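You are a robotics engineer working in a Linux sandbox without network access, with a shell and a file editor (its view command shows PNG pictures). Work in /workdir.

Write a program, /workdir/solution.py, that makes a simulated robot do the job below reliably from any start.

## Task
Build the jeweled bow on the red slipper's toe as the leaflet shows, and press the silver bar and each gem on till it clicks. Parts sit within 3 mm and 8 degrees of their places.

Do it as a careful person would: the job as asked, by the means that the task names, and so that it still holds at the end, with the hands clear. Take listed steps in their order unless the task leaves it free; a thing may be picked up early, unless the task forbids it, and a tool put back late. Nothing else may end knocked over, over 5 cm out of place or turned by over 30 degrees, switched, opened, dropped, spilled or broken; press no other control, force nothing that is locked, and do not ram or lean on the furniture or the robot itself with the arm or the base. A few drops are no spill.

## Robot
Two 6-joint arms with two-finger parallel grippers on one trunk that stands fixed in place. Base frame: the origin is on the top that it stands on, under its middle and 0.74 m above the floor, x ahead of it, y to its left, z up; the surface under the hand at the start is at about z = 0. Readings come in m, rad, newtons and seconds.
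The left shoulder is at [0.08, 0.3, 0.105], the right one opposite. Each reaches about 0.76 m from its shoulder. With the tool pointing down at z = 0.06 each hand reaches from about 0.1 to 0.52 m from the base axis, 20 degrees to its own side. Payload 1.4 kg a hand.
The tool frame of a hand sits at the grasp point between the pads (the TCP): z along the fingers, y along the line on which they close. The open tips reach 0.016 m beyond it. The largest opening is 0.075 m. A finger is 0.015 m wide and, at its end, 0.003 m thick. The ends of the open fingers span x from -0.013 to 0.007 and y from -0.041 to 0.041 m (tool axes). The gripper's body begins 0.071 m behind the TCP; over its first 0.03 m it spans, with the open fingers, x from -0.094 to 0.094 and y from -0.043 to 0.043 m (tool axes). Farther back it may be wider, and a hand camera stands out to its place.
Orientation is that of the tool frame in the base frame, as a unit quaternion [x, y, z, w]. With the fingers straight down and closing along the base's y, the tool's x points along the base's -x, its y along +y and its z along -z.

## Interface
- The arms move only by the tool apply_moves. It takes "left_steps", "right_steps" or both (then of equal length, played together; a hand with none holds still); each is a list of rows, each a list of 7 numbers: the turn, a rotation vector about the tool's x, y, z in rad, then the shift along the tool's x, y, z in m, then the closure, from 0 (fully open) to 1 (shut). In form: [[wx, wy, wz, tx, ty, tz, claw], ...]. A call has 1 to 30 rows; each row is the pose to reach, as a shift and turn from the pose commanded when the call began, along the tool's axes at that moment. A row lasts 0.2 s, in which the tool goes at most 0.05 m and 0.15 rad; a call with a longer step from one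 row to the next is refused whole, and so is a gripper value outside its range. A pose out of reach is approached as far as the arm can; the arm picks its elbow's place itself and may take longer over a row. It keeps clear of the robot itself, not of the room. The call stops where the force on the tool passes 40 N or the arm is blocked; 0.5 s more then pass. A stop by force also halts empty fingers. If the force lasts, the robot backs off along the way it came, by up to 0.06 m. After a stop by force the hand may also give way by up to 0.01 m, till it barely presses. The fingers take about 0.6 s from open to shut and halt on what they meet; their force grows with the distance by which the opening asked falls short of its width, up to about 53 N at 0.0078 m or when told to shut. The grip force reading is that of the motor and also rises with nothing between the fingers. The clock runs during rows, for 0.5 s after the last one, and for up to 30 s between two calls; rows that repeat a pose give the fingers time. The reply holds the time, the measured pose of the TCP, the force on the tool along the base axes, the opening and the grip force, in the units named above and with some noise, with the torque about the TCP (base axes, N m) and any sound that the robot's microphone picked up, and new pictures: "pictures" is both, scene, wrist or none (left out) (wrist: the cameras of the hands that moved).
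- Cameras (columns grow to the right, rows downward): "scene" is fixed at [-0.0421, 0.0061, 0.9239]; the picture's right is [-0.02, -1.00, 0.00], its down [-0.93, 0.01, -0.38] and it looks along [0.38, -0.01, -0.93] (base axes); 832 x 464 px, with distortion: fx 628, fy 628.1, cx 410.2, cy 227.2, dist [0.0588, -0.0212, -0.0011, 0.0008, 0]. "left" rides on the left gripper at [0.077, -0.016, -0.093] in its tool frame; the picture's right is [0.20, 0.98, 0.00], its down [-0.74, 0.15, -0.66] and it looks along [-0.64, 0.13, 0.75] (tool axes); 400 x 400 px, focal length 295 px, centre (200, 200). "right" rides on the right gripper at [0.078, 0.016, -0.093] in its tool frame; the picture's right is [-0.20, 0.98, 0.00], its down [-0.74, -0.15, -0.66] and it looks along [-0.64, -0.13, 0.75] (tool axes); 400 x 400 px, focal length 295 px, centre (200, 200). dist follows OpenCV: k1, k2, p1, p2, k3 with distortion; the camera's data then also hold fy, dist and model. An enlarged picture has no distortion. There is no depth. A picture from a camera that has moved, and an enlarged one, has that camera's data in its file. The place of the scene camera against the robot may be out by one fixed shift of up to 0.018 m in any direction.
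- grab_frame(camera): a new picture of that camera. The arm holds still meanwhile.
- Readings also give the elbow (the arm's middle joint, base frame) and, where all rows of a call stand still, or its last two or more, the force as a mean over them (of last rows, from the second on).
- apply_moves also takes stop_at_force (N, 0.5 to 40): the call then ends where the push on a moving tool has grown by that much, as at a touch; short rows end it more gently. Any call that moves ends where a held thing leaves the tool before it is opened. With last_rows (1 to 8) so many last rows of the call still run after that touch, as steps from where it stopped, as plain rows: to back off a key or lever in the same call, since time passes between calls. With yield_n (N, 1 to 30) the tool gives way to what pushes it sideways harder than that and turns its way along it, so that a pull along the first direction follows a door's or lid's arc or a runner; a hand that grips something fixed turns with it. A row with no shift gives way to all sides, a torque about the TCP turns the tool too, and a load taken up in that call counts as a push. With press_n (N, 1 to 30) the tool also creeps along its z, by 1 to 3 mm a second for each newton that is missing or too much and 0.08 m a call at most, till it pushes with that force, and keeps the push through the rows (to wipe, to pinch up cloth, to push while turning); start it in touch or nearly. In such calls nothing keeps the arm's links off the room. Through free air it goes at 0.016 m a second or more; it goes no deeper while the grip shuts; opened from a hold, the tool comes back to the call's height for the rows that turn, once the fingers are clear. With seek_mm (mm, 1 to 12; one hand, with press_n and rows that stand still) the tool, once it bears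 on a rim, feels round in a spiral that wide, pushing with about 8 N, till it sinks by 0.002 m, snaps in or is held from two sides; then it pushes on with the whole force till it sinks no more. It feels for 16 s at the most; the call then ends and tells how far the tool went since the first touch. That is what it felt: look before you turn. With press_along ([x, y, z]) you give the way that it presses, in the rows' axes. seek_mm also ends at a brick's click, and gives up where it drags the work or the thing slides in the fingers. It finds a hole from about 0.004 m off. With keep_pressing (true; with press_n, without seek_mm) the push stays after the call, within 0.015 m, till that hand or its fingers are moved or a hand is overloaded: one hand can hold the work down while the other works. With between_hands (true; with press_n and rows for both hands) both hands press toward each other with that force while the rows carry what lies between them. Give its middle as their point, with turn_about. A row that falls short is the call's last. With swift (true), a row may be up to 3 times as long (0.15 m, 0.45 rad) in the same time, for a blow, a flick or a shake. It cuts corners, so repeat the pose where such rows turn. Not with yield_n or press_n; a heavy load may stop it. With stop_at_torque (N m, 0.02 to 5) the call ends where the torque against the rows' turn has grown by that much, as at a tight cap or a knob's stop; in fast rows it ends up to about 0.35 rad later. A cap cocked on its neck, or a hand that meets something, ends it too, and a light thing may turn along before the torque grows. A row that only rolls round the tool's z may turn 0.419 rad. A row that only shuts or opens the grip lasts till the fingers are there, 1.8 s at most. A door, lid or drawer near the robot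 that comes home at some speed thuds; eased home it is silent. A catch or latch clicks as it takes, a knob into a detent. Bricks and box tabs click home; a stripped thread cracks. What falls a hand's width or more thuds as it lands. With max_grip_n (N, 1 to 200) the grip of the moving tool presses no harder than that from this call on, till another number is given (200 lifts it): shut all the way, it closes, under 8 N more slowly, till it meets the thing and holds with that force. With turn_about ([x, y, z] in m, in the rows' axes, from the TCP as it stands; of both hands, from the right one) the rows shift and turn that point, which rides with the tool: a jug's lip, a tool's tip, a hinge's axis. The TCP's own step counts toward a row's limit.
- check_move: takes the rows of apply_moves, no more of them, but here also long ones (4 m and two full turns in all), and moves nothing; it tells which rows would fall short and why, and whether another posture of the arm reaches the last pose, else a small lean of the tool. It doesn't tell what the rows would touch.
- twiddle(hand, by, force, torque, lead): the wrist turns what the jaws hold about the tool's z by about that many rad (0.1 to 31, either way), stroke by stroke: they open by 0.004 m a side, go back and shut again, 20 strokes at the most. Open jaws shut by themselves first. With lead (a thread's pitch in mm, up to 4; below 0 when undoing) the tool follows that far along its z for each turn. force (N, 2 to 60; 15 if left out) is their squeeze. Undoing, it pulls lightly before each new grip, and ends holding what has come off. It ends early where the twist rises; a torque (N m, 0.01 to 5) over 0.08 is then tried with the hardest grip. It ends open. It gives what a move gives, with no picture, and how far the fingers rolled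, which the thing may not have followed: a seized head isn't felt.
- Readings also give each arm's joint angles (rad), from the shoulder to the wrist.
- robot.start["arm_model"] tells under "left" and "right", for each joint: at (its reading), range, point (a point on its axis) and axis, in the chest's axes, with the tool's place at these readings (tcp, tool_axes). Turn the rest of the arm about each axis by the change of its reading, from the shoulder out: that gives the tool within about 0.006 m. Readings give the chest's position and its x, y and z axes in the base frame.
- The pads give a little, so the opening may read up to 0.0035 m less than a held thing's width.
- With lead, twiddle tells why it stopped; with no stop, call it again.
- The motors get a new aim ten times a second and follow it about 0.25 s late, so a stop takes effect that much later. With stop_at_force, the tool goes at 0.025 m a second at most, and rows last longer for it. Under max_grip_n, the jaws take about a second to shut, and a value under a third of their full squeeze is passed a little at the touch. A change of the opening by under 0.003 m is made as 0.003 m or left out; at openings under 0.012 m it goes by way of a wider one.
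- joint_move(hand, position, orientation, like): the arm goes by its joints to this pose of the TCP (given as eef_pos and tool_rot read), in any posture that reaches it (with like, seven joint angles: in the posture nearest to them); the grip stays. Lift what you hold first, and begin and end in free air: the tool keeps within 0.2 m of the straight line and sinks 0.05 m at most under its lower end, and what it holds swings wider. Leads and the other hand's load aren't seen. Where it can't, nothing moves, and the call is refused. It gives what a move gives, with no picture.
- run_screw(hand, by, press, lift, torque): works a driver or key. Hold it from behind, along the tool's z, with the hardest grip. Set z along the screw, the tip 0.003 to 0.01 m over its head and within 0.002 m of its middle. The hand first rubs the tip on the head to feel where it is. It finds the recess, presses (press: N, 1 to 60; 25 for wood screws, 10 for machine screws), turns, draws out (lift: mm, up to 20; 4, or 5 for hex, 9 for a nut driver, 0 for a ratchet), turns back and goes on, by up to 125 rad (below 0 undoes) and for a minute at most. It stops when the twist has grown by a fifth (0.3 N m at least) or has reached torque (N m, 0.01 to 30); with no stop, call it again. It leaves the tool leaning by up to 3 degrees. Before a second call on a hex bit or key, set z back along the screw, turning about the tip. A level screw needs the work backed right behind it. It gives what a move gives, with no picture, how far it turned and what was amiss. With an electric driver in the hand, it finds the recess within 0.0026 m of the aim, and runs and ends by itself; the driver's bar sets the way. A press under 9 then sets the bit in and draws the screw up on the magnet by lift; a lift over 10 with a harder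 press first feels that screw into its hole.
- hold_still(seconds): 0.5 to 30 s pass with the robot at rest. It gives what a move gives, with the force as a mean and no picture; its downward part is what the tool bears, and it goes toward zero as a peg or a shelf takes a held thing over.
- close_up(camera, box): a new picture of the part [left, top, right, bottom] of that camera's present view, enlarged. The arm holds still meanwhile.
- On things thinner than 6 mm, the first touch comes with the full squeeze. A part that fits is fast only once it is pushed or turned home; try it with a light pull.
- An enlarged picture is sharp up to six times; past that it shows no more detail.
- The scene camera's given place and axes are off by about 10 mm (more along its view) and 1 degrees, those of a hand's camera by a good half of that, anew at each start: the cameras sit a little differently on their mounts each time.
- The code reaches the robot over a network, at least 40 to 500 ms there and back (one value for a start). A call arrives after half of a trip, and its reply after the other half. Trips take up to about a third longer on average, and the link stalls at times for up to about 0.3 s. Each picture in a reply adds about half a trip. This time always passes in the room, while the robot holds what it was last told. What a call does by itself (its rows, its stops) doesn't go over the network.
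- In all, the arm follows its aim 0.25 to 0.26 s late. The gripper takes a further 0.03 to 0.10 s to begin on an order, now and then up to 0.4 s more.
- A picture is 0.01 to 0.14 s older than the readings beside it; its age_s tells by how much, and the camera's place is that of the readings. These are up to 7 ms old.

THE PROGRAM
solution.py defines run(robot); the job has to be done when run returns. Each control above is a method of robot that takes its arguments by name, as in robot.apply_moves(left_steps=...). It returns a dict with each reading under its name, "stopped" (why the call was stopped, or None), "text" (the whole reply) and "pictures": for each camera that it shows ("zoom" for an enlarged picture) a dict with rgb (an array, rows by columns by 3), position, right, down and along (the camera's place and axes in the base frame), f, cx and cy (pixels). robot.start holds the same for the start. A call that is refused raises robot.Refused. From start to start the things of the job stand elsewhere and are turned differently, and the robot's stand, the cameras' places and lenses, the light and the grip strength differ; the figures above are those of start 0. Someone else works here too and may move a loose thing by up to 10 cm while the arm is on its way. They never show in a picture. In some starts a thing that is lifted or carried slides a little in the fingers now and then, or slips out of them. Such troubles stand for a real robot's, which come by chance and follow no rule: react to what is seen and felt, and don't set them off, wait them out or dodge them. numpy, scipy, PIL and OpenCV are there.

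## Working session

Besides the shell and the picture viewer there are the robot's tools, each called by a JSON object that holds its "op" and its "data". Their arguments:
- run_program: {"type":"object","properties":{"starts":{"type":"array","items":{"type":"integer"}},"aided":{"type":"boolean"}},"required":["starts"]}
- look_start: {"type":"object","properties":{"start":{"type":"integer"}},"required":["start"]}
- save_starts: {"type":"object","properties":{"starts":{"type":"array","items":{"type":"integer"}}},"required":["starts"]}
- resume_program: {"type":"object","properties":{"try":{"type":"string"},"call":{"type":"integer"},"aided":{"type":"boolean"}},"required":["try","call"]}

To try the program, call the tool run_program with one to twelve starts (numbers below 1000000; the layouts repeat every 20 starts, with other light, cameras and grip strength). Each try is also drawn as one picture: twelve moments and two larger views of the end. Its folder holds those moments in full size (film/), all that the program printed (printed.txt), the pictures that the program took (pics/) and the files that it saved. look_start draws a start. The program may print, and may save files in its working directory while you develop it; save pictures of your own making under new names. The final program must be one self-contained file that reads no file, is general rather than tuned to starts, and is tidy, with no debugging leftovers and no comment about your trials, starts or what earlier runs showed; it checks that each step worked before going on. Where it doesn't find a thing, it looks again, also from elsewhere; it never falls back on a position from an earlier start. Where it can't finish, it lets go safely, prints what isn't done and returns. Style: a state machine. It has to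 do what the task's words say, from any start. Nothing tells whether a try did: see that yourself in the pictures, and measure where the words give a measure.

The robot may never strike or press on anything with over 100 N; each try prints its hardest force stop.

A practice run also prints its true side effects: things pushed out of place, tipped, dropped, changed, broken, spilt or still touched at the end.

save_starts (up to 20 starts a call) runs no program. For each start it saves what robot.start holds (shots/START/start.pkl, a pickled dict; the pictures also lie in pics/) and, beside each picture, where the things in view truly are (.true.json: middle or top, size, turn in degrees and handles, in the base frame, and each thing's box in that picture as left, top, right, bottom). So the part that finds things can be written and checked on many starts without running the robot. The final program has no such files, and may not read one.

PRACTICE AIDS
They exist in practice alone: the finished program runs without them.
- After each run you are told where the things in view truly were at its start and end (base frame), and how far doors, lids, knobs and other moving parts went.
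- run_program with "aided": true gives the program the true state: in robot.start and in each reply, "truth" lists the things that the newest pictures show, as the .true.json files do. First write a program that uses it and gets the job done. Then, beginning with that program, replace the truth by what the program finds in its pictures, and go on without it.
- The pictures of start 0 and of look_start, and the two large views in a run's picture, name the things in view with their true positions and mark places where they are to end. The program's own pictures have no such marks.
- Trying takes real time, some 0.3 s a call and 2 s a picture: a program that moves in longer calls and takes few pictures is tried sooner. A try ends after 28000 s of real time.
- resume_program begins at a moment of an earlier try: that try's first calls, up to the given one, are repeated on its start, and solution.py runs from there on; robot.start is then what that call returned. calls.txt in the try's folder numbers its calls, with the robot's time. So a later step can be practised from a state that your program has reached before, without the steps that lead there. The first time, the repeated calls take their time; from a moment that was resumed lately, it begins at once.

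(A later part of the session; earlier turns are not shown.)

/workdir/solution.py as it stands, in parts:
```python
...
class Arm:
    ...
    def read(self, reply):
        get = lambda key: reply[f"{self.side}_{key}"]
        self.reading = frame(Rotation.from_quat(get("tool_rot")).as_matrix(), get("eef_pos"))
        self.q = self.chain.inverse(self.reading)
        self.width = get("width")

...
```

{"op": "run_program", "data": {"starts": [3000,3001,3002,3003,3004,3005,3006,3007,3008,3009,3010,3011]}}

```text
start 3000: the program ran to its end; ended at 498 s after 208 calls; force stops 0; side effects: none; picture: runs/051_start3000/film.png
truly, at the start (base frame, m): ribbon tail piece middle [0.295, 0.135, 0.023], turned -90.0 degrees; large bow middle [0.425, 0.2, 0.024], turned -90.0 degrees; small bow middle [0.435, -0.18, 0.023], turned -90.0 degrees; setting bar middle [0.31, 0.23, 0.024], turned 0.0 degrees; square gem middle [0.361, -0.061, 0.018], turned 27.0 degrees; round gem middle [0.225, -0.272, 0.006], turned -150.0 degrees; round gem middle [0.267, -0.159, 0.021], turned 159.0 degrees; round gem middle [0.477, -0.252, 0.018], turned -75.0 degrees; round gem middle [0.471, 0.075, 0.018], turned 159.0 degrees; bow leaflet middle [0.614, 0.104, 0.133], turned -86.0 degrees; flat glitter slipper middle [0.36, 0.01, 0.048], turned -90.0 degrees; bow work board middle [0.36, 0.01, 0.014], turned -90.0 degrees
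truly, at the end (base frame, m): ribbon tail piece middle [0.277, 0.007, 0.064], turned -89.0 degrees; large bow middle [0.298, 0.008, 0.07], turned 91.0 degrees; small bow middle [0.298, 0.008, 0.077], turned -89.0 degrees; setting bar middle [0.297, 0.008, 0.085], turned -90.0 degrees; square gem middle [0.297, 0.008, 0.092], turned -1.0 degrees; round gem middle [0.297, 0.028, 0.092], turned -104.0 degrees; round gem middle [0.298, -0.011, 0.092], turned -165.0 degrees; round gem middle [0.298, -0.029, 0.092], turned -44.0 degrees; round gem middle [0.297, 0.045, 0.092], turned -14.0 degrees; flat glitter slipper middle [0.36, 0.009, 0.048], turned -90.0 degrees; bow work board middle [0.36, 0.01, 0.014], turned -90.0 degrees; bow leaflet middle [0.614, 0.104, 0.133], turned -86.0 degrees

start 3001: the program ran to its end; ended at 713 s after 264 calls; force stops 0; side effects: none; picture: runs/051_start3001/film.png
truly, at the start (base frame, m): ribbon tail piece middle [0.295, 0.285, 0.023], turned -90.0 degrees; large bow middle [0.425, 0.35, 0.024], turned -90.0 degrees; small bow middle [0.435, -0.03, 0.023], turned -90.0 degrees; setting bar middle [0.31, 0.38, 0.024], turned 0.0 degrees; square gem middle [0.464, 0.072, 0.018], turned -28.0 degrees; round gem middle [0.374, -0.11, 0.018], turned 36.0 degrees; round gem middle [0.256, -0.074, 0.021], turned 160.0 degrees; round gem middle [0.232, -0.037, 0.006], turned -79.0 degrees; round gem middle [0.376, 0.034, 0.018], turned 90.0 degrees; flat glitter slipper middle [0.36, 0.16, 0.048], turned -90.0 degrees; bow work board middle [0.36, 0.16, 0.014], turned -90.0 degrees; bow leaflet middle [0.611, 0.13, 0.133], turned -92.0 degrees
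truly, at the end (base frame, m): ribbon tail piece middle [0.279, 0.158, 0.064], turned -89.0 degrees; large bow middle [0.299, 0.158, 0.07], turned 91.0 degrees; small bow middle [0.299, 0.158, 0.077], turned -89.0 degrees; setting bar middle [0.299, 0.158, 0.085], turned -89.0 degrees; square gem middle [0.299, 0.158, 0.092], turned -89.0 degrees; round gem middle [0.299, 0.178, 0.092], turned -14.0 degrees; round gem middle [0.299, 0.139, 0.092], turned 45.0 degrees; round gem middle [0.299, 0.121, 0.092], turned -105.0 degrees; round gem middle [0.299, 0.195, 0.092], turned -104.0 degrees; flat glitter slipper middle [0.361, 0.159, 0.048], turned -90.0 degrees; bow work board middle [0.36, 0.16, 0.014], turned -90.0 degrees; bow leaflet middle [0.611, 0.13, 0.133], turned -92.0 degrees

start 3002: the program ran to its end; ended at 515 s after 212 calls; force stops 0; side effects: none; picture: runs/051_start3002/film.png
truly, at the start (base frame, m): ribbon tail piece middle [0.295, 0.335, 0.023], turned -90.0 degrees; large bow middle [0.425, 0.4, 0.024], turned -90.0 degrees; small bow middle [0.435, 0.02, 0.023], turned -90.0 degrees; setting bar middle [0.31, 0.43, 0.024], turned 0.0 degrees; square gem middle [0.409, 0.286, 0.018], turned -69.0 degrees; round gem middle [0.293, -0.042, 0.021], turned -75.0 degrees; round gem middle [0.326, -0.066, 0.018], turned -170.0 degrees; round gem middle [0.233, -0.019, 0.006], turned -88.0 degrees; flat glitter slipper middle [0.36, 0.21, 0.048], turned -90.0 degrees; bow work board middle [0.36, 0.21, 0.014], turned -90.0 degrees; bow leaflet middle [0.607, 0.225, 0.133], turned -86.0 degrees
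truly, at the end (base frame, m): ribbon tail piece middle [0.278, 0.21, 0.064], turned -91.0 degrees; large bow middle [0.298, 0.21, 0.07], turned -91.0 degrees; small bow middle [0.298, 0.21, 0.077], turned -91.0 degrees; setting bar middle [0.298, 0.21, 0.085], turned -91.0 degrees; square gem middle [0.298, 0.21, 0.092], turned -1.0 degrees; round gem middle [0.298, 0.23, 0.092], turned 135.0 degrees; round gem middle [0.298, 0.191, 0.092], turned -105.0 degrees; round gem middle [0.299, 0.247, 0.092], turned -166.0 degrees; round gem middle [0.298, 0.173, 0.092], turned -136.0 degrees; flat glitter slipper middle [0.36, 0.209, 0.048], turned -91.0 degrees; bow work board middle [0.36, 0.21, 0.014], turned -90.0 degrees; bow leaflet middle [0.607, 0.225, 0.133], turned -86.0 degrees

start 3003: the program ran to its end; ended at 489 s after 211 calls; force stops 0; side effects: none; picture: runs/051_start3003/film.png
truly, at the start (base frame, m): ribbon tail piece middle [0.195, 0.435, 0.023], turned -90.0 degrees; large bow middle [0.325, 0.5, 0.024], turned -90.0 degrees; small bow middle [0.335, 0.12, 0.023], turned -90.0 degrees; setting bar middle [0.21, 0.53, 0.024], turned 0.0 degrees; square gem middle [0.242, 0.189, 0.021], turned 122.0 degrees; round gem middle [0.212, 0.069, 0.021], turned 155.0 degrees; round gem middle [0.3, 0.017, 0.006], turned -155.0 degrees; round gem middle [0.369, 0.381, 0.018], turned -95.0 degrees; bow leaflet middle [0.501, 0.324, 0.133], turned -89.0 degrees; flat glitter slipper middle [0.26, 0.31, 0.048], turned -90.0 degrees; bow work board middle [0.26, 0.31, 0.014], turned -90.0 degrees
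truly, at the end (base frame, m): ribbon tail piece middle [0.179, 0.312, 0.064], turned -91.0 degrees; large bow middle [0.199, 0.312, 0.07], turned -91.0 degrees; small bow middle [0.199, 0.312, 0.077], turned 89.0 degrees; setting bar middle [0.199, 0.312, 0.085], turned 89.0 degrees; square gem middle [0.199, 0.312, 0.092], turned -91.0 degrees; round gem middle [0.199, 0.332, 0.092], turned -136.0 degrees; round gem middle [0.199, 0.293, 0.092], turned -46.0 degrees; round gem middle [0.198, 0.275, 0.092], turned -166.0 degrees; round gem middle [0.199, 0.349, 0.092], turned -135.0 degrees; flat glitter slipper middle [0.261, 0.311, 0.048], turned -91.0 degrees; bow work board middle [0.26, 0.31, 0.014], turned -90.0 degrees; bow leaflet middle [0.501, 0.324, 0.133], turned -89.0 degrees

start 3004: the program ran to its end; ended at 564 s after 231 calls; force stops 0; side effects: none; picture: runs/051_start3004/film.png
truly, at the start (base frame, m): ribbon tail piece middle [0.295, 0.435, 0.023], turned -90.0 degrees; large bow middle [0.425, 0.5, 0.024], turned -90.0 degrees; small bow middle [0.435, 0.12, 0.023], turned -90.0 degrees; setting bar middle [0.31, 0.53, 0.024], turned 0.0 degrees; square gem middle [0.496, 0.146, 0.006], turned 159.0 degrees; round gem middle [0.231, 0.13, 0.006], turned 45.0 degrees; round gem middle [0.363, 0.036, 0.018], turned -132.0 degrees; round gem middle [0.421, 0.044, 0.018], turned 162.0 degrees; round gem middle [0.404, 0.39, 0.018], turned -85.0 degrees; flat glitter slipper middle [0.36, 0.31, 0.048], turned -90.0 degrees; bow work board middle [0.36, 0.31, 0.014], turned -90.0 degrees
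truly, at the end (base frame, m): ribbon tail piece middle [0.277, 0.309, 0.064], turned -91.0 degrees; large bow middle [0.298, 0.308, 0.07], turned -90.0 degrees; small bow middle [0.298, 0.308, 0.077], turned -90.0 degrees; setting bar middle [0.297, 0.309, 0.085], turned -91.0 degrees; square gem middle [0.297, 0.309, 0.092], turned 179.0 degrees; round gem middle [0.298, 0.328, 0.092], turned -46.0 degrees; round gem middle [0.297, 0.289, 0.092], turned -76.0 degrees; round gem middle [0.298, 0.346, 0.092], turned 164.0 degrees; round gem middle [0.297, 0.272, 0.092], turned 73.0 degrees; flat glitter slipper middle [0.359, 0.309, 0.048], turned -90.0 degrees; bow work board middle [0.36, 0.31, 0.014], turned -90.0 degrees

start 3005: the program ran to its end; ended at 630 s after 253 calls; force stops 0; side effects: none; picture: runs/051_start3005/film.png
truly, at the start (base frame, m): ribbon tail piece middle [0.245, 0.335, 0.023], turned -90.0 degrees; large bow middle [0.375, 0.4, 0.024], turned -90.0 degrees; small bow middle [0.385, 0.02, 0.023], turned -90.0 degrees; setting bar middle [0.26, 0.43, 0.024], turned 0.0 degrees; square gem middle [0.373, 0.31, 0.018], turned 18.0 degrees; round gem middle [0.327, -0.043, 0.018], turned -29.0 degrees; round gem middle [0.22, 0.119, 0.02], turned -125.0 degrees; round gem middle [0.314, 0.272, 0.018], turned -60.0 degrees; flat glitter slipper middle [0.31, 0.21, 0.048], turned -90.0 degrees; bow work board middle [0.31, 0.21, 0.014], turned -90.0 degrees; bow leaflet middle [0.559, 0.336, 0.133], turned -93.0 degrees
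truly, at the end (base frame, m): ribbon tail piece middle [0.228, 0.21, 0.064], turned -90.0 degrees; large bow middle [0.248, 0.21, 0.07], turned -90.0 degrees; small bow middle [0.248, 0.21, 0.077], turned -90.0 degrees; setting bar middle [0.248, 0.21, 0.085], turned -90.0 degrees; square gem middle [0.248, 0.21, 0.092], turned -91.0 degrees; round gem middle [0.247, 0.19, 0.092], turned 44.0 degrees; round gem middle [0.248, 0.229, 0.092], turned 15.0 degrees; round gem middle [0.247, 0.173, 0.092], turned 135.0 degrees; round gem middle [0.248, 0.247, 0.092], turned 135.0 degrees; flat glitter slipper middle [0.31, 0.209, 0.048], turned -90.0 degrees; bow work board middle [0.31, 0.21, 0.014], turned -90.0 degrees; bow leaflet middle [0.559, 0.336, 0.133], turned -93.0 degrees

start 3006: the program ran to its end; ended at 535 s after 219 calls; force stops 0; side effects: none; picture: runs/051_start3006/film.png
truly, at the start (base frame, m): ribbon tail piece middle [0.245, 0.185, 0.023], turned -90.0 degrees; large bow middle [0.375, 0.25, 0.024], turned -90.0 degrees; small bow middle [0.385, -0.13, 0.023], turned -90.0 degrees; setting bar middle [0.26, 0.28, 0.024], turned 0.0 degrees; square gem middle [0.368, -0.052, 0.018], turned 178.0 degrees; round gem middle [0.192, -0.126, 0.018], turned -116.0 degrees; round gem middle [0.343, -0.196, 0.018], turned -43.0 degrees; round gem middle [0.182, -0.06, 0.006], turned 98.0 degrees; round gem middle [0.401, 0.167, 0.018], turned 60.0 degrees; bow leaflet middle [0.555, 0.119, 0.133], turned -91.0 degrees; flat glitter slipper middle [0.31, 0.06, 0.048], turned -90.0 degrees; bow work board middle [0.31, 0.06, 0.014], turned -90.0 degrees
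truly, at the end (base frame, m): ribbon tail piece middle [0.227, 0.056, 0.064], turned -89.0 degrees; large bow middle [0.247, 0.056, 0.07], turned 91.0 degrees; small bow middle [0.247, 0.056, 0.077], turned -89.0 degrees; setting bar middle [0.247, 0.057, 0.085], turned -89.0 degrees; square gem middle [0.247, 0.057, 0.092], turned 180.0 degrees; round gem middle [0.247, 0.037, 0.092], turned -45.0 degrees; round gem middle [0.247, 0.076, 0.092], turned 16.0 degrees; round gem middle [0.248, 0.02, 0.092], turned -44.0 degrees; round gem middle [0.247, 0.094, 0.092], turned 16.0 degrees; flat glitter slipper middle [0.309, 0.059, 0.048], turned -88.0 degrees; bow work board middle [0.31, 0.06, 0.014], turned -90.0 degrees; bow leaflet middle [0.555, 0.119, 0.133], turned -91.0 degrees

start 3007: the program ran to its end; ended at 600 s after 247 calls; force stops 0; side effects: none; picture: runs/051_start3007/film.png
truly, at the start (base frame, m): ribbon tail piece middle [0.295, 0.335, 0.023], turned -90.0 degrees; large bow middle [0.425, 0.4, 0.024], turned -90.0 degrees; small bow middle [0.435, 0.02, 0.023], turned -90.0 degrees; setting bar middle [0.31, 0.43, 0.024], turned 0.0 degrees; round gem middle [0.268, 0.019, 0.021], turned 157.0 degrees; round gem middle [0.32, -0.018, 0.021], turned -66.0 degrees; round gem middle [0.395, -0.115, 0.006], turned -45.0 degrees; round gem middle [0.476, -0.003, 0.018], turned -168.0 degrees; flat glitter slipper middle [0.36, 0.21, 0.048], turned -90.0 degrees; bow work board middle [0.36, 0.21, 0.014], turned -90.0 degrees; bow leaflet middle [0.62, 0.23, 0.133], turned -88.0 degrees
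truly, at the end (base frame, m): ribbon tail piece middle [0.279, 0.208, 0.064], turned -89.0 degrees; large bow middle [0.299, 0.209, 0.07], turned -89.0 degrees; small bow middle [0.299, 0.209, 0.077], turned -89.0 degrees; setting bar middle [0.299, 0.208, 0.085], turned -91.0 degrees; square gem middle [0.299, 0.208, 0.092], turned -1.0 degrees; round gem middle [0.299, 0.189, 0.092], turned -136.0 degrees; round gem middle [0.299, 0.228, 0.092], turned -17.0 degrees; round gem middle [0.298, 0.171, 0.092], turned -106.0 degrees; round gem middle [0.3, 0.245, 0.092], turned -167.0 degrees; flat glitter slipper middle [0.361, 0.208, 0.048], turned -90.0 degrees; bow work board middle [0.36, 0.21, 0.014], turned -90.0 degrees; bow leaflet middle [0.62, 0.23, 0.133], turned -88.0 degrees

start 3008: the program ran to its end; ended at 569 s after 235 calls; force stops 0; side effects: none; picture: runs/051_start3008/film.png
truly, at the start (base frame, m): ribbon tail piece middle [0.195, 0.435, 0.023], turned -90.0 degrees; large bow middle [0.325, 0.5, 0.024], turned -90.0 degrees; small bow middle [0.335, 0.12, 0.023], turned -90.0 degrees; setting bar middle [0.21, 0.53, 0.024], turned 0.0 degrees; square gem middle [0.407, 0.121, 0.006], turned 12.0 degrees; round gem middle [0.272, 0.04, 0.018], turned 137.0 degrees; round gem middle [0.163, 0.085, 0.021], turned 157.0 degrees; round gem middle [0.18, 0.235, 0.018], turned -137.0 degrees; round gem middle [0.289, 0.243, 0.018], turned 135.0 degrees; bow leaflet middle [0.517, 0.297, 0.133], turned -91.0 degrees; flat glitter slipper middle [0.26, 0.31, 0.048], turned -90.0 degrees; bow work board middle [0.26, 0.31, 0.014], turned -90.0 degrees
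truly, at the end (base frame, m): ribbon tail piece middle [0.178, 0.31, 0.064], turned -90.0 degrees; large bow middle [0.199, 0.31, 0.07], turned -90.0 degrees; small bow middle [0.199, 0.31, 0.077], turned 90.0 degrees; setting bar middle [0.199, 0.31, 0.085], turned 90.0 degrees; square gem middle [0.199, 0.31, 0.092], turned 179.0 degrees; round gem middle [0.199, 0.329, 0.092], turned -45.0 degrees; round gem middle [0.199, 0.29, 0.092], turned 46.0 degrees; round gem middle [0.199, 0.273, 0.092], turned -135.0 degrees; round gem middle [0.199, 0.347, 0.092], turned -104.0 degrees; flat glitter slipper middle [0.261, 0.31, 0.048], turned -90.0 degrees; bow work board middle [0.26, 0.31, 0.014], turned -90.0 degrees; bow leaflet middle [0.517, 0.297, 0.133], turned -91.0 degrees

start 3009: the program ran to its end; ended at 474 s after 206 calls; force stops 0; side effects: none; picture: runs/051_start3009/film.png
truly, at the start (base frame, m): ribbon tail piece middle [0.295, 0.385, 0.023], turned -90.0 degrees; large bow middle [0.425, 0.45, 0.024], turned -90.0 degrees; small bow middle [0.435, 0.07, 0.023], turned -90.0 degrees; setting bar middle [0.31, 0.48, 0.024], turned 0.0 degrees; square gem middle [0.341, 0.157, 0.021], turned -26.0 degrees; round gem middle [0.292, -0.012, 0.018], turned 65.0 degrees; round gem middle [0.285, 0.173, 0.018], turned 119.0 degrees; round gem middle [0.259, 0.111, 0.021], turned -95.0 degrees; round gem middle [0.369, 0.347, 0.018], turned 110.0 degrees; flat glitter slipper middle [0.36, 0.26, 0.048], turned -90.0 degrees; bow work board middle [0.36, 0.26, 0.014], turned -90.0 degrees; bow leaflet middle [0.619, 0.347, 0.133], turned -90.0 degrees
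truly, at the end (base frame, m): ribbon tail piece middle [0.279, 0.258, 0.064], turned -89.0 degrees; large bow middle [0.299, 0.258, 0.07], turned -89.0 degrees; small bow middle [0.299, 0.258, 0.077], turned -89.0 degrees; setting bar middle [0.299, 0.258, 0.085], turned -90.0 degrees; square gem middle [0.299, 0.258, 0.092], turned 90.0 degrees; round gem middle [0.298, 0.239, 0.092], turned 134.0 degrees; round gem middle [0.299, 0.277, 0.092], turned -76.0 degrees; round gem middle [0.299, 0.221, 0.092], turned -15.0 degrees; round gem middle [0.299, 0.295, 0.092], turned 45.0 degrees; flat glitter slipper middle [0.361, 0.258, 0.048], turned -90.0 degrees; bow work board middle [0.36, 0.26, 0.014], turned -90.0 degrees; bow leaflet middle [0.619, 0.347, 0.133], turned -90.0 degrees

start 3010: the program ran to its end; ended at 550 s after 232 calls; force stops 0; side effects: none; picture: runs/051_start3010/film.png
truly, at the start (base frame, m): ribbon tail piece middle [0.295, 0.335, 0.023], turned -90.0 degrees; large bow middle [0.425, 0.4, 0.024], turned -90.0 degrees; small bow middle [0.435, 0.02, 0.023], turned -90.0 degrees; setting bar middle [0.31, 0.43, 0.024], turned 0.0 degrees; square gem middle [0.396, 0.102, 0.018], turned 90.0 degrees; round gem middle [0.439, -0.069, 0.018], turned 4.0 degrees; round gem middle [0.329, -0.121, 0.006], turned 179.0 degrees; round gem middle [0.233, 0.007, 0.006], turned -100.0 degrees; round gem middle [0.313, 0.103, 0.021], turned -117.0 degrees; flat glitter slipper middle [0.36, 0.21, 0.048], turned -90.0 degrees; bow work board middle [0.36, 0.21, 0.014], turned -90.0 degrees; bow leaflet middle [0.621, 0.251, 0.133], turned -92.0 degrees
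truly, at the end (base frame, m): ribbon tail piece middle [0.279, 0.207, 0.064], turned -90.0 degrees; large bow middle [0.299, 0.207, 0.07], turned -88.0 degrees; small bow middle [0.299, 0.207, 0.077], turned -88.0 degrees; setting bar middle [0.299, 0.207, 0.085], turned -87.0 degrees; square gem middle [0.299, 0.207, 0.092], turned -177.0 degrees; round gem middle [0.298, 0.227, 0.092], turned 18.0 degrees; round gem middle [0.3, 0.188, 0.092], turned 47.0 degrees; round gem middle [0.301, 0.17, 0.092], turned -12.0 degrees; round gem middle [0.297, 0.244, 0.092], turned 18.0 degrees; flat glitter slipper middle [0.361, 0.208, 0.048], turned -89.0 degrees; bow work board middle [0.36, 0.21, 0.014], turned -90.0 degrees; bow leaflet middle [0.621, 0.251, 0.133], turned -92.0 degrees

start 3011: the program ran to its end; ended at 626 s after 228 calls; force stops 0; side effects: none; picture: runs/051_start3011/film.png
truly, at the start (base frame, m): ribbon tail piece middle [0.245, 0.435, 0.023], turned -90.0 degrees; large bow middle [0.375, 0.5, 0.024], turned -90.0 degrees; small bow middle [0.385, 0.12, 0.023], turned -90.0 degrees; setting bar middle [0.26, 0.53, 0.024], turned 0.0 degrees; square gem middle [0.326, 0.171, 0.019], turned -40.0 degrees; round gem middle [0.211, 0.134, 0.021], turned 93.0 degrees; round gem middle [0.207, 0.227, 0.018], turned -169.0 degrees; round gem middle [0.199, 0.098, 0.02], turned 102.0 degrees; round gem middle [0.367, 0.214, 0.018], turned -11.0 degrees; flat glitter slipper middle [0.31, 0.31, 0.048], turned -90.0 degrees; bow work board middle [0.31, 0.31, 0.014], turned -90.0 degrees
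truly, at the end (base frame, m): ribbon tail piece middle [0.229, 0.307, 0.064], turned -89.0 degrees; large bow middle [0.249, 0.308, 0.07], turned -89.0 degrees; small bow middle [0.249, 0.308, 0.077], turned -89.0 degrees; setting bar middle [0.249, 0.308, 0.085], turned -90.0 degrees; square gem middle [0.249, 0.308, 0.092], turned 90.0 degrees; round gem middle [0.249, 0.288, 0.092], turned 44.0 degrees; round gem middle [0.249, 0.327, 0.092], turned 45.0 degrees; round gem middle [0.249, 0.271, 0.092], turned -15.0 degrees; round gem middle [0.249, 0.345, 0.092], turned 76.0 degrees; flat glitter slipper middle [0.311, 0.309, 0.048], turned -89.0 degrees; bow work board middle [0.31, 0.31, 0.014], turned -90.0 degrees
```

```bash
cd /workdir && wc -l solution.py && md5sum solution.py && python3 -c "import ast;ast.parse(open('solution.py').read());print('ok')" && grep -n -i -E "open\(|truth|start [0-9]|TODO|debug|pickle|savez|imwrite" solution.py | head -20; sed -n 1,60p solution.py
```

```text
2475 solution.py
3b98bb21717556d49b7ba653a893bb14  solution.py
ok
"""Builds the jeweled bow on the slipper's toe: the ribbon, the large bow, the small bow, the silver
bar and the five gems, in the leaflet's order.

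All poses are measured by fitting the outlines of known shapes to pictures. The work board is the
common frame, and each arm corrects its own readings by what its camera shows of it. A part is taken
(and turned upright first, if need be), aligned over its seat in one view, felt into place and pressed
till it clicks. `Job`, at the end, is the state machine.
"""

import re
from functools import lru_cache

import cv2
import numpy as np
from scipy.spatial import ConvexHull
from scipy.spatial.distance import cdist
from scipy.spatial.transform import Rotation

MM = 1e-3
DEG = np.pi / 180
UP = np.array([0.0, 0.0, 1.0])
COMPASS = np.array([(np.cos(a), np.sin(a)) for a in np.arange(0, 360, 10) * DEG])


# ---------------------------------------------------------------- rigid motions

def unit(v):
    v = np.asarray(v, float)
    return v / np.maximum(np.linalg.norm(v, axis=-1, keepdims=True), 1e-12)


def wrap(a, period=2 * np.pi):
    return (a + period / 2) % period - period / 2


def rot(v):
    return Rotation.from_rotvec(np.array(v, float)).as_matrix()


def rotvec(R):
    return Rotation.from_matrix(R).as_rotvec()


def frame(R=None, p=(0, 0, 0)):
    T = np.eye(4)
    if R is not None:
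        T[:3, :3] = R
    T[:3, 3] = p
    return T


def frames(R, p):
    T = np.tile(np.eye(4), (len(R), 1, 1))
    T[:, :3, :3], T[:, :3, 3] = R, p
    return T


def flat(x, y, z=0.0, yaw=0.0):
    return frame(rot([0, 0, yaw]), (x, y, z))
```

{"op": "run_program", "data": {"starts": [3012,3013,3014,3015,3016,3017,3018,3019,3020,3021,3022,3023]}}

```text
start 3012: the program ran to its end; ended at 544 s after 219 calls; force stops 0; side effects: none; picture: runs/052_start3012/film.png
truly, at the start (base frame, m): ribbon tail piece middle [0.245, 0.435, 0.023], turned -90.0 degrees; large bow middle [0.375, 0.5, 0.024], turned -90.0 degrees; small bow middle [0.385, 0.12, 0.023], turned -90.0 degrees; setting bar middle [0.26, 0.53, 0.024], turned 0.0 degrees; square gem middle [0.362, 0.211, 0.018], turned -93.0 degrees; round gem middle [0.219, 0.134, 0.021], turned 55.0 degrees; round gem middle [0.179, 0.075, 0.006], turned -68.0 degrees; round gem middle [0.215, 0.044, 0.018], turned 5.0 degrees; round gem middle [0.312, 0.183, 0.021], turned 132.0 degrees; flat glitter slipper middle [0.31, 0.31, 0.048], turned -90.0 degrees; bow work board middle [0.31, 0.31, 0.014], turned -90.0 degrees; bow leaflet middle [0.559, 0.264, 0.133], turned -87.0 degrees
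truly, at the end (base frame, m): ribbon tail piece middle [0.229, 0.308, 0.064], turned -89.0 degrees; large bow middle [0.249, 0.309, 0.07], turned -89.0 degrees; small bow middle [0.249, 0.309, 0.077], turned -89.0 degrees; setting bar middle [0.249, 0.309, 0.085], turned -90.0 degrees; square gem middle [0.249, 0.309, 0.092], turned 0.0 degrees; round gem middle [0.249, 0.29, 0.092], turned 105.0 degrees; round gem middle [0.249, 0.329, 0.092], turned -165.0 degrees; round gem middle [0.249, 0.346, 0.092], turned -45.0 degrees; round gem middle [0.249, 0.272, 0.092], turned 165.0 degrees; flat glitter slipper middle [0.311, 0.31, 0.048], turned -89.0 degrees; bow work board middle [0.31, 0.31, 0.014], turned -90.0 degrees; bow leaflet middle [0.559, 0.264, 0.133], turned -87.0 degrees

start 3013: the program ran to its end; ended at 643 s after 271 calls; force stops 0; side effects: none; picture: runs/052_start3013/film.png
truly, at the start (base frame, m): ribbon tail piece middle [0.295, 0.335, 0.023], turned -90.0 degrees; large bow middle [0.425, 0.4, 0.024], turned -90.0 degrees; small bow middle [0.435, 0.02, 0.023], turned -90.0 degrees; setting bar middle [0.31, 0.43, 0.024], turned 0.0 degrees; square gem middle [0.351, 0.031, 0.021], turned 41.0 degrees; round gem middle [0.389, -0.025, 0.018], turned -8.0 degrees; round gem middle [0.402, -0.129, 0.006], turned 6.0 degrees; round gem middle [0.225, -0.061, 0.006], turned 57.0 degrees; round gem middle [0.511, 0.123, 0.007], turned 127.0 degrees; flat glitter slipper middle [0.36, 0.21, 0.048], turned -90.0 degrees; bow work board middle [0.36, 0.21, 0.014], turned -90.0 degrees; bow leaflet middle [0.615, 0.158, 0.133], turned -91.0 degrees
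truly, at the end (base frame, m): ribbon tail piece middle [0.278, 0.209, 0.064], turned -90.0 degrees; large bow middle [0.298, 0.209, 0.07], turned -90.0 degrees; small bow middle [0.298, 0.209, 0.077], turned -90.0 degrees; setting bar middle [0.298, 0.209, 0.085], turned -89.0 degrees; square gem middle [0.298, 0.209, 0.092], turned 0.0 degrees; round gem middle [0.298, 0.228, 0.092], turned -165.0 degrees; round gem middle [0.299, 0.189, 0.092], turned -15.0 degrees; round gem middle [0.298, 0.246, 0.092], turned 136.0 degrees; round gem middle [0.299, 0.172, 0.092], turned 105.0 degrees; flat glitter slipper middle [0.36, 0.209, 0.048], turned -90.0 degrees; bow work board middle [0.36, 0.21, 0.014], turned -90.0 degrees; bow leaflet middle [0.615, 0.158, 0.133], turned -91.0 degrees
Setback: the green gem is not where it was

start 3014: the program ran to its end; ended at 478 s after 210 calls; force stops 0; side effects: none; picture: runs/052_start3014/film.png
truly, at the start (base frame, m): ribbon tail piece middle [0.295, 0.385, 0.023], turned -90.0 degrees; large bow middle [0.425, 0.45, 0.024], turned -90.0 degrees; small bow middle [0.435, 0.07, 0.023], turned -90.0 degrees; setting bar middle [0.31, 0.48, 0.024], turned 0.0 degrees; square gem middle [0.381, 0.101, 0.018], turned -11.0 degrees; round gem middle [0.292, 0.179, 0.018], turned -29.0 degrees; round gem middle [0.45, -0.001, 0.018], turned -1.0 degrees; round gem middle [0.413, 0.358, 0.018], turned 12.0 degrees; flat glitter slipper middle [0.36, 0.26, 0.048], turned -90.0 degrees; bow work board middle [0.36, 0.26, 0.014], turned -90.0 degrees; bow leaflet middle [0.601, 0.294, 0.133], turned -91.0 degrees
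truly, at the end (base frame, m): ribbon tail piece middle [0.278, 0.261, 0.064], turned -91.0 degrees; large bow middle [0.298, 0.26, 0.07], turned -89.0 degrees; small bow middle [0.298, 0.26, 0.077], turned -92.0 degrees; setting bar middle [0.298, 0.26, 0.085], turned -89.0 degrees; square gem middle [0.298, 0.26, 0.092], turned 91.0 degrees; round gem middle [0.298, 0.28, 0.092], turned 165.0 degrees; round gem middle [0.298, 0.241, 0.092], turned -44.0 degrees; round gem middle [0.299, 0.223, 0.092], turned -164.0 degrees; round gem middle [0.297, 0.297, 0.092], turned -164.0 degrees; flat glitter slipper middle [0.36, 0.259, 0.048], turned -91.0 degrees; bow work board middle [0.36, 0.26, 0.014], turned -90.0 degrees; bow leaflet middle [0.601, 0.294, 0.133], turned -91.0 degrees

start 3015: the program ran to its end; ended at 902 s after 325 calls; force stops 0; side effects: none; picture: runs/052_start3015/film.png
truly, at the start (base frame, m): ribbon tail piece middle [0.245, 0.435, 0.023], turned -90.0 degrees; large bow middle [0.375, 0.5, 0.024], turned -90.0 degrees; small bow middle [0.385, 0.12, 0.023], turned -90.0 degrees; setting bar middle [0.26, 0.53, 0.024], turned 0.0 degrees; square gem middle [0.458, 0.251, 0.006], turned 177.0 degrees; round gem middle [0.201, 0.178, 0.02], turned -109.0 degrees; round gem middle [0.211, 0.219, 0.02], turned -82.0 degrees; round gem middle [0.237, 0.107, 0.021], turned -109.0 degrees; round gem middle [0.451, 0.481, 0.006], turned 75.0 degrees; flat glitter slipper middle [0.31, 0.31, 0.048], turned -90.0 degrees; bow work board middle [0.31, 0.31, 0.014], turned -90.0 degrees
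truly, at the end (base frame, m): ribbon tail piece middle [0.229, 0.31, 0.064], turned -90.0 degrees; large bow middle [0.249, 0.31, 0.07], turned -90.0 degrees; small bow middle [0.25, 0.31, 0.077], turned -90.0 degrees; setting bar middle [0.25, 0.309, 0.085], turned -91.0 degrees; square gem middle [0.25, 0.309, 0.092], turned -1.0 degrees; round gem middle [0.249, 0.29, 0.092], turned 134.0 degrees; round gem middle [0.25, 0.329, 0.092], turned 45.0 degrees; round gem middle [0.25, 0.346, 0.092], turned -75.0 degrees; round gem middle [0.249, 0.272, 0.092], turned 104.0 degrees; flat glitter slipper middle [0.312, 0.31, 0.048], turned -90.0 degrees; bow work board middle [0.31, 0.31, 0.014], turned -90.0 degrees

start 3016: the program ran to its end; ended at 464 s after 200 calls; force stops 0; side effects: none; picture: runs/052_start3016/film.png
truly, at the start (base frame, m): ribbon tail piece middle [0.195, 0.385, 0.023], turned -90.0 degrees; large bow middle [0.325, 0.45, 0.024], turned -90.0 degrees; small bow middle [0.335, 0.07, 0.023], turned -90.0 degrees; setting bar middle [0.21, 0.48, 0.024], turned 0.0 degrees; square gem middle [0.234, 0.128, 0.021], turned 143.0 degrees; round gem middle [0.148, 0.005, 0.018], turned 55.0 degrees; round gem middle [0.165, 0.058, 0.021], turned 165.0 degrees; round gem middle [0.322, -0.003, 0.018], turned -25.0 degrees; round gem middle [0.249, 0.349, 0.018], turned -149.0 degrees; flat glitter slipper middle [0.26, 0.26, 0.048], turned -90.0 degrees; bow work board middle [0.26, 0.26, 0.014], turned -90.0 degrees
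truly, at the end (base frame, m): ribbon tail piece middle [0.178, 0.26, 0.064], turned -90.0 degrees; large bow middle [0.198, 0.26, 0.07], turned 90.0 degrees; small bow middle [0.198, 0.26, 0.077], turned -90.0 degrees; setting bar middle [0.198, 0.26, 0.085], turned -90.0 degrees; square gem middle [0.198, 0.26, 0.092], turned 90.0 degrees; round gem middle [0.198, 0.279, 0.092], turned -135.0 degrees; round gem middle [0.198, 0.24, 0.092], turned 45.0 degrees; round gem middle [0.198, 0.297, 0.092], turned -44.0 degrees; round gem middle [0.198, 0.223, 0.092], turned 104.0 degrees; flat glitter slipper middle [0.26, 0.26, 0.048], turned -90.0 degrees; bow work board middle [0.26, 0.26, 0.014], turned -90.0 degrees

start 3017: the program ran to its end; ended at 554 s after 234 calls; force stops 0; side effects: none; picture: runs/052_start3017/film.png
truly, at the start (base frame, m): ribbon tail piece middle [0.295, 0.435, 0.023], turned -90.0 degrees; large bow middle [0.425, 0.5, 0.024], turned -90.0 degrees; small bow middle [0.435, 0.12, 0.023], turned -90.0 degrees; setting bar middle [0.31, 0.53, 0.024], turned 0.0 degrees; square gem middle [0.331, 0.228, 0.018], turned 46.0 degrees; round gem middle [0.426, -0.025, 0.006], turned 43.0 degrees; round gem middle [0.257, 0.172, 0.021], turned -114.0 degrees; round gem middle [0.373, 0.008, 0.006], turned 135.0 degrees; round gem middle [0.365, 0.384, 0.018], turned -128.0 degrees; flat glitter slipper middle [0.36, 0.31, 0.048], turned -90.0 degrees; bow work board middle [0.36, 0.31, 0.014], turned -90.0 degrees
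truly, at the end (base frame, m): ribbon tail piece middle [0.278, 0.31, 0.064], turned -90.0 degrees; large bow middle [0.298, 0.31, 0.07], turned -90.0 degrees; small bow middle [0.298, 0.31, 0.077], turned -90.0 degrees; setting bar middle [0.298, 0.31, 0.085], turned -90.0 degrees; square gem middle [0.298, 0.31, 0.092], turned 0.0 degrees; round gem middle [0.298, 0.33, 0.092], turned -75.0 degrees; round gem middle [0.298, 0.291, 0.092], turned -76.0 degrees; round gem middle [0.298, 0.273, 0.092], turned 44.0 degrees; round gem middle [0.298, 0.347, 0.092], turned 15.0 degrees; flat glitter slipper middle [0.36, 0.31, 0.048], turned -90.0 degrees; bow work board middle [0.36, 0.31, 0.014], turned -90.0 degrees

start 3018: the program ran to its end; ended at 504 s after 209 calls; force stops 0; side effects: none; picture: runs/052_start3018/film.png
truly, at the start (base frame, m): ribbon tail piece middle [0.245, 0.285, 0.023], turned -90.0 degrees; large bow middle [0.375, 0.35, 0.024], turned -90.0 degrees; small bow middle [0.385, -0.03, 0.023], turned -90.0 degrees; setting bar middle [0.26, 0.38, 0.024], turned 0.0 degrees; square gem middle [0.361, 0.073, 0.018], turned -108.0 degrees; round gem middle [0.193, -0.02, 0.018], turned 57.0 degrees; round gem middle [0.235, -0.058, 0.021], turned 127.0 degrees; round gem middle [0.261, -0.103, 0.018], turned 77.0 degrees; round gem middle [0.427, 0.001, 0.018], turned 28.0 degrees; flat glitter slipper middle [0.31, 0.16, 0.048], turned -90.0 degrees; bow work board middle [0.31, 0.16, 0.014], turned -90.0 degrees; bow leaflet middle [0.571, 0.08, 0.133], turned -88.0 degrees
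truly, at the end (base frame, m): ribbon tail piece middle [0.228, 0.162, 0.064], turned -91.0 degrees; large bow middle [0.248, 0.162, 0.07], turned 88.0 degrees; small bow middle [0.248, 0.162, 0.077], turned -91.0 degrees; setting bar middle [0.248, 0.162, 0.085], turned -91.0 degrees; square gem middle [0.248, 0.162, 0.092], turned 179.0 degrees; round gem middle [0.248, 0.181, 0.092], turned 164.0 degrees; round gem middle [0.248, 0.142, 0.092], turned 163.0 degrees; round gem middle [0.248, 0.125, 0.092], turned -45.0 degrees; round gem middle [0.249, 0.199, 0.092], turned -136.0 degrees; flat glitter slipper middle [0.31, 0.16, 0.048], turned -92.0 degrees; bow work board middle [0.31, 0.16, 0.014], turned -90.0 degrees; bow leaflet middle [0.571, 0.08, 0.133], turned -88.0 degrees

start 3019: the program ran to its end; ended at 595 s after 215 calls; force stops 0; side effects: none; picture: runs/052_start3019/film.png
truly, at the start (base frame, m): ribbon tail piece middle [0.295, 0.335, 0.023], turned -90.0 degrees; large bow middle [0.425, 0.4, 0.024], turned -90.0 degrees; small bow middle [0.435, 0.02, 0.023], turned -90.0 degrees; setting bar middle [0.31, 0.43, 0.024], turned 0.0 degrees; square gem middle [0.398, 0.097, 0.018], turned -144.0 degrees; round gem middle [0.428, -0.091, 0.006], turned -49.0 degrees; round gem middle [0.386, -0.039, 0.018], turned 149.0 degrees; round gem middle [0.346, -0.02, 0.021], turned -70.0 degrees; round gem middle [0.413, 0.315, 0.018], turned -64.0 degrees; flat glitter slipper middle [0.36, 0.21, 0.048], turned -90.0 degrees; bow work board middle [0.36, 0.21, 0.014], turned -90.0 degrees; bow leaflet middle [0.606, 0.26, 0.133], turned -87.0 degrees
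truly, at the end (base frame, m): ribbon tail piece middle [0.279, 0.211, 0.064], turned -91.0 degrees; large bow middle [0.299, 0.21, 0.07], turned -91.0 degrees; small bow middle [0.299, 0.21, 0.077], turned -91.0 degrees; setting bar middle [0.299, 0.211, 0.085], turned -90.0 degrees; square gem middle [0.299, 0.211, 0.092], turned -90.0 degrees; round gem middle [0.299, 0.191, 0.092], turned -75.0 degrees; round gem middle [0.298, 0.23, 0.092], turned 15.0 degrees; round gem middle [0.299, 0.174, 0.092], turned -45.0 degrees; round gem middle [0.298, 0.248, 0.092], turned -105.0 degrees; flat glitter slipper middle [0.361, 0.21, 0.048], turned -91.0 degrees; bow work board middle [0.36, 0.21, 0.014], turned -90.0 degrees; bow leaflet middle [0.606, 0.26, 0.133], turned -87.0 degrees

start 3020: the program ran to its end; ended at 764 s after 283 calls; force stops 0; side effects: none; picture: runs/052_start3020/film.png
truly, at the start (base frame, m): ribbon tail piece middle [0.295, 0.135, 0.023], turned -90.0 degrees; large bow middle [0.425, 0.2, 0.024], turned -90.0 degrees; small bow middle [0.435, -0.18, 0.023], turned -90.0 degrees; setting bar middle [0.31, 0.23, 0.024], turned 0.0 degrees; square gem middle [0.361, -0.061, 0.018], turned 27.0 degrees; round gem middle [0.225, -0.272, 0.006], turned -150.0 degrees; round gem middle [0.267, -0.159, 0.021], turned 159.0 degrees; round gem middle [0.477, -0.252, 0.018], turned -75.0 degrees; round gem middle [0.471, 0.075, 0.018], turned 159.0 degrees; bow leaflet middle [0.614, 0.104, 0.133], turned -86.0 degrees; flat glitter slipper middle [0.36, 0.01, 0.048], turned -90.0 degrees; bow work board middle [0.36, 0.01, 0.014], turned -90.0 degrees
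truly, at the end (base frame, m): ribbon tail piece middle [0.278, 0.012, 0.064], turned -90.0 degrees; large bow middle [0.299, 0.011, 0.07], turned 90.0 degrees; small bow middle [0.298, 0.011, 0.077], turned -90.0 degrees; setting bar middle [0.298, 0.011, 0.085], turned -90.0 degrees; square gem middle [0.298, 0.011, 0.092], turned -1.0 degrees; round gem middle [0.298, 0.031, 0.092], turned -105.0 degrees; round gem middle [0.298, -0.008, 0.092], turned 135.0 degrees; round gem middle [0.298, -0.026, 0.092], turned -15.0 degrees; round gem middle [0.298, 0.048, 0.092], turned -15.0 degrees; flat glitter slipper middle [0.36, 0.01, 0.048], turned -91.0 degrees; bow work board middle [0.36, 0.01, 0.014], turned -90.0 degrees; bow leaflet middle [0.614, 0.104, 0.133], turned -86.0 degrees
Setback: the left arm was stopped: stopped in row 5 (left hand): the held thing left the tool; the commanded pose is now the measured one
Setback: the right arm has no free way

start 3021: the program ran to its end; ended at 662 s after 261 calls; force stops 0; side effects: none; picture: runs/052_start3021/film.png
truly, at the start (base frame, m): ribbon tail piece middle [0.295, 0.285, 0.023], turned -90.0 degrees; large bow middle [0.425, 0.35, 0.024], turned -90.0 degrees; small bow middle [0.435, -0.03, 0.023], turned -90.0 degrees; setting bar middle [0.31, 0.38, 0.024], turned 0.0 degrees; square gem middle [0.464, 0.072, 0.018], turned -28.0 degrees; round gem middle [0.374, -0.11, 0.018], turned 36.0 degrees; round gem middle [0.256, -0.074, 0.021], turned 160.0 degrees; round gem middle [0.232, -0.037, 0.006], turned -79.0 degrees; round gem middle [0.376, 0.034, 0.018], turned 90.0 degrees; flat glitter slipper middle [0.36, 0.16, 0.048], turned -90.0 degrees; bow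 work board middle [0.36, 0.16, 0.014], turned -90.0 degrees; bow leaflet middle [0.611, 0.13, 0.133], turned -92.0 degrees
truly, at the end (base frame, m): ribbon tail piece middle [0.278, 0.158, 0.064], turned -91.0 degrees; large bow middle [0.298, 0.158, 0.07], turned 90.0 degrees; small bow middle [0.299, 0.158, 0.077], turned -90.0 degrees; setting bar middle [0.298, 0.158, 0.085], turned -90.0 degrees; square gem middle [0.298, 0.158, 0.092], turned -90.0 degrees; round gem middle [0.298, 0.177, 0.092], turned -16.0 degrees; round gem middle [0.298, 0.138, 0.092], turned -135.0 degrees; round gem middle [0.299, 0.121, 0.092], turned -105.0 degrees; round gem middle [0.298, 0.195, 0.092], turned -75.0 degrees; flat glitter slipper middle [0.36, 0.158, 0.048], turned -90.0 degrees; bow work board middle [0.36, 0.16, 0.014], turned -90.0 degrees; bow leaflet middle [0.611, 0.13, 0.133], turned -92.0 degrees

start 3022: the program ran to its end; ended at 583 s after 213 calls; force stops 0; side effects: none; picture: runs/052_start3022/film.png
truly, at the start (base frame, m): ribbon tail piece middle [0.295, 0.335, 0.023], turned -90.0 degrees; large bow middle [0.425, 0.4, 0.024], turned -90.0 degrees; small bow middle [0.435, 0.02, 0.023], turned -90.0 degrees; setting bar middle [0.31, 0.43, 0.024], turned 0.0 degrees; square gem middle [0.409, 0.286, 0.018], turned -69.0 degrees; round gem middle [0.233, -0.019, 0.006], turned -88.0 degrees; flat glitter slipper middle [0.36, 0.21, 0.048], turned -90.0 degrees; bow work board middle [0.36, 0.21, 0.014], turned -90.0 degrees; bow leaflet middle [0.607, 0.225, 0.133], turned -86.0 degrees
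truly, at the end (base frame, m): ribbon tail piece middle [0.277, 0.209, 0.064], turned -90.0 degrees; large bow middle [0.297, 0.209, 0.07], turned -90.0 degrees; small bow middle [0.297, 0.209, 0.077], turned -90.0 degrees; setting bar middle [0.297, 0.209, 0.085], turned -91.0 degrees; square gem middle [0.297, 0.209, 0.092], turned 0.0 degrees; round gem middle [0.297, 0.19, 0.092], turned -45.0 degrees; round gem middle [0.297, 0.229, 0.092], turned -106.0 degrees; round gem middle [0.296, 0.172, 0.092], turned -166.0 degrees; round gem middle [0.297, 0.246, 0.092], turned -76.0 degrees; flat glitter slipper middle [0.359, 0.209, 0.048], turned -91.0 degrees; bow work board middle [0.36, 0.21, 0.014], turned -90.0 degrees; bow leaflet middle [0.607, 0.225, 0.133], turned -86.0 degrees

start 3023: the program ran to its end; ended at 559 s after 226 calls; force stops 0; side effects: none; picture: runs/052_start3023/film.png
truly, at the start (base frame, m): ribbon tail piece middle [0.195, 0.435, 0.023], turned -90.0 degrees; large bow middle [0.325, 0.5, 0.024], turned -90.0 degrees; small bow middle [0.335, 0.12, 0.023], turned -90.0 degrees; setting bar middle [0.21, 0.53, 0.024], turned 0.0 degrees; square gem middle [0.242, 0.189, 0.021], turned 122.0 degrees; round gem middle [0.212, 0.069, 0.021], turned 155.0 degrees; round gem middle [0.093, 0.127, 0.006], turned 58.0 degrees; round gem middle [0.3, 0.017, 0.006], turned -155.0 degrees; round gem middle [0.369, 0.381, 0.018], turned -95.0 degrees; bow leaflet middle [0.501, 0.324, 0.133], turned -89.0 degrees; flat glitter slipper middle [0.26, 0.31, 0.048], turned -90.0 degrees; bow work board middle [0.26, 0.31, 0.014], turned -90.0 degrees
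truly, at the end (base frame, m): ribbon tail piece middle [0.18, 0.312, 0.064], turned -91.0 degrees; large bow middle [0.2, 0.312, 0.07], turned -91.0 degrees; small bow middle [0.2, 0.312, 0.077], turned 89.0 degrees; setting bar middle [0.2, 0.312, 0.085], turned 90.0 degrees; square gem middle [0.2, 0.312, 0.092], turned -90.0 degrees; round gem middle [0.2, 0.331, 0.092], turned -15.0 degrees; round gem middle [0.2, 0.292, 0.092], turned -46.0 degrees; round gem middle [0.2, 0.349, 0.092], turned 15.0 degrees; round gem middle [0.2, 0.275, 0.092], turned 105.0 degrees; flat glitter slipper middle [0.262, 0.311, 0.048], turned -91.0 degrees; bow work board middle [0.26, 0.31, 0.014], turned -90.0 degrees; bow leaflet middle [0.501, 0.324, 0.133], turned -89.0 degrees
```

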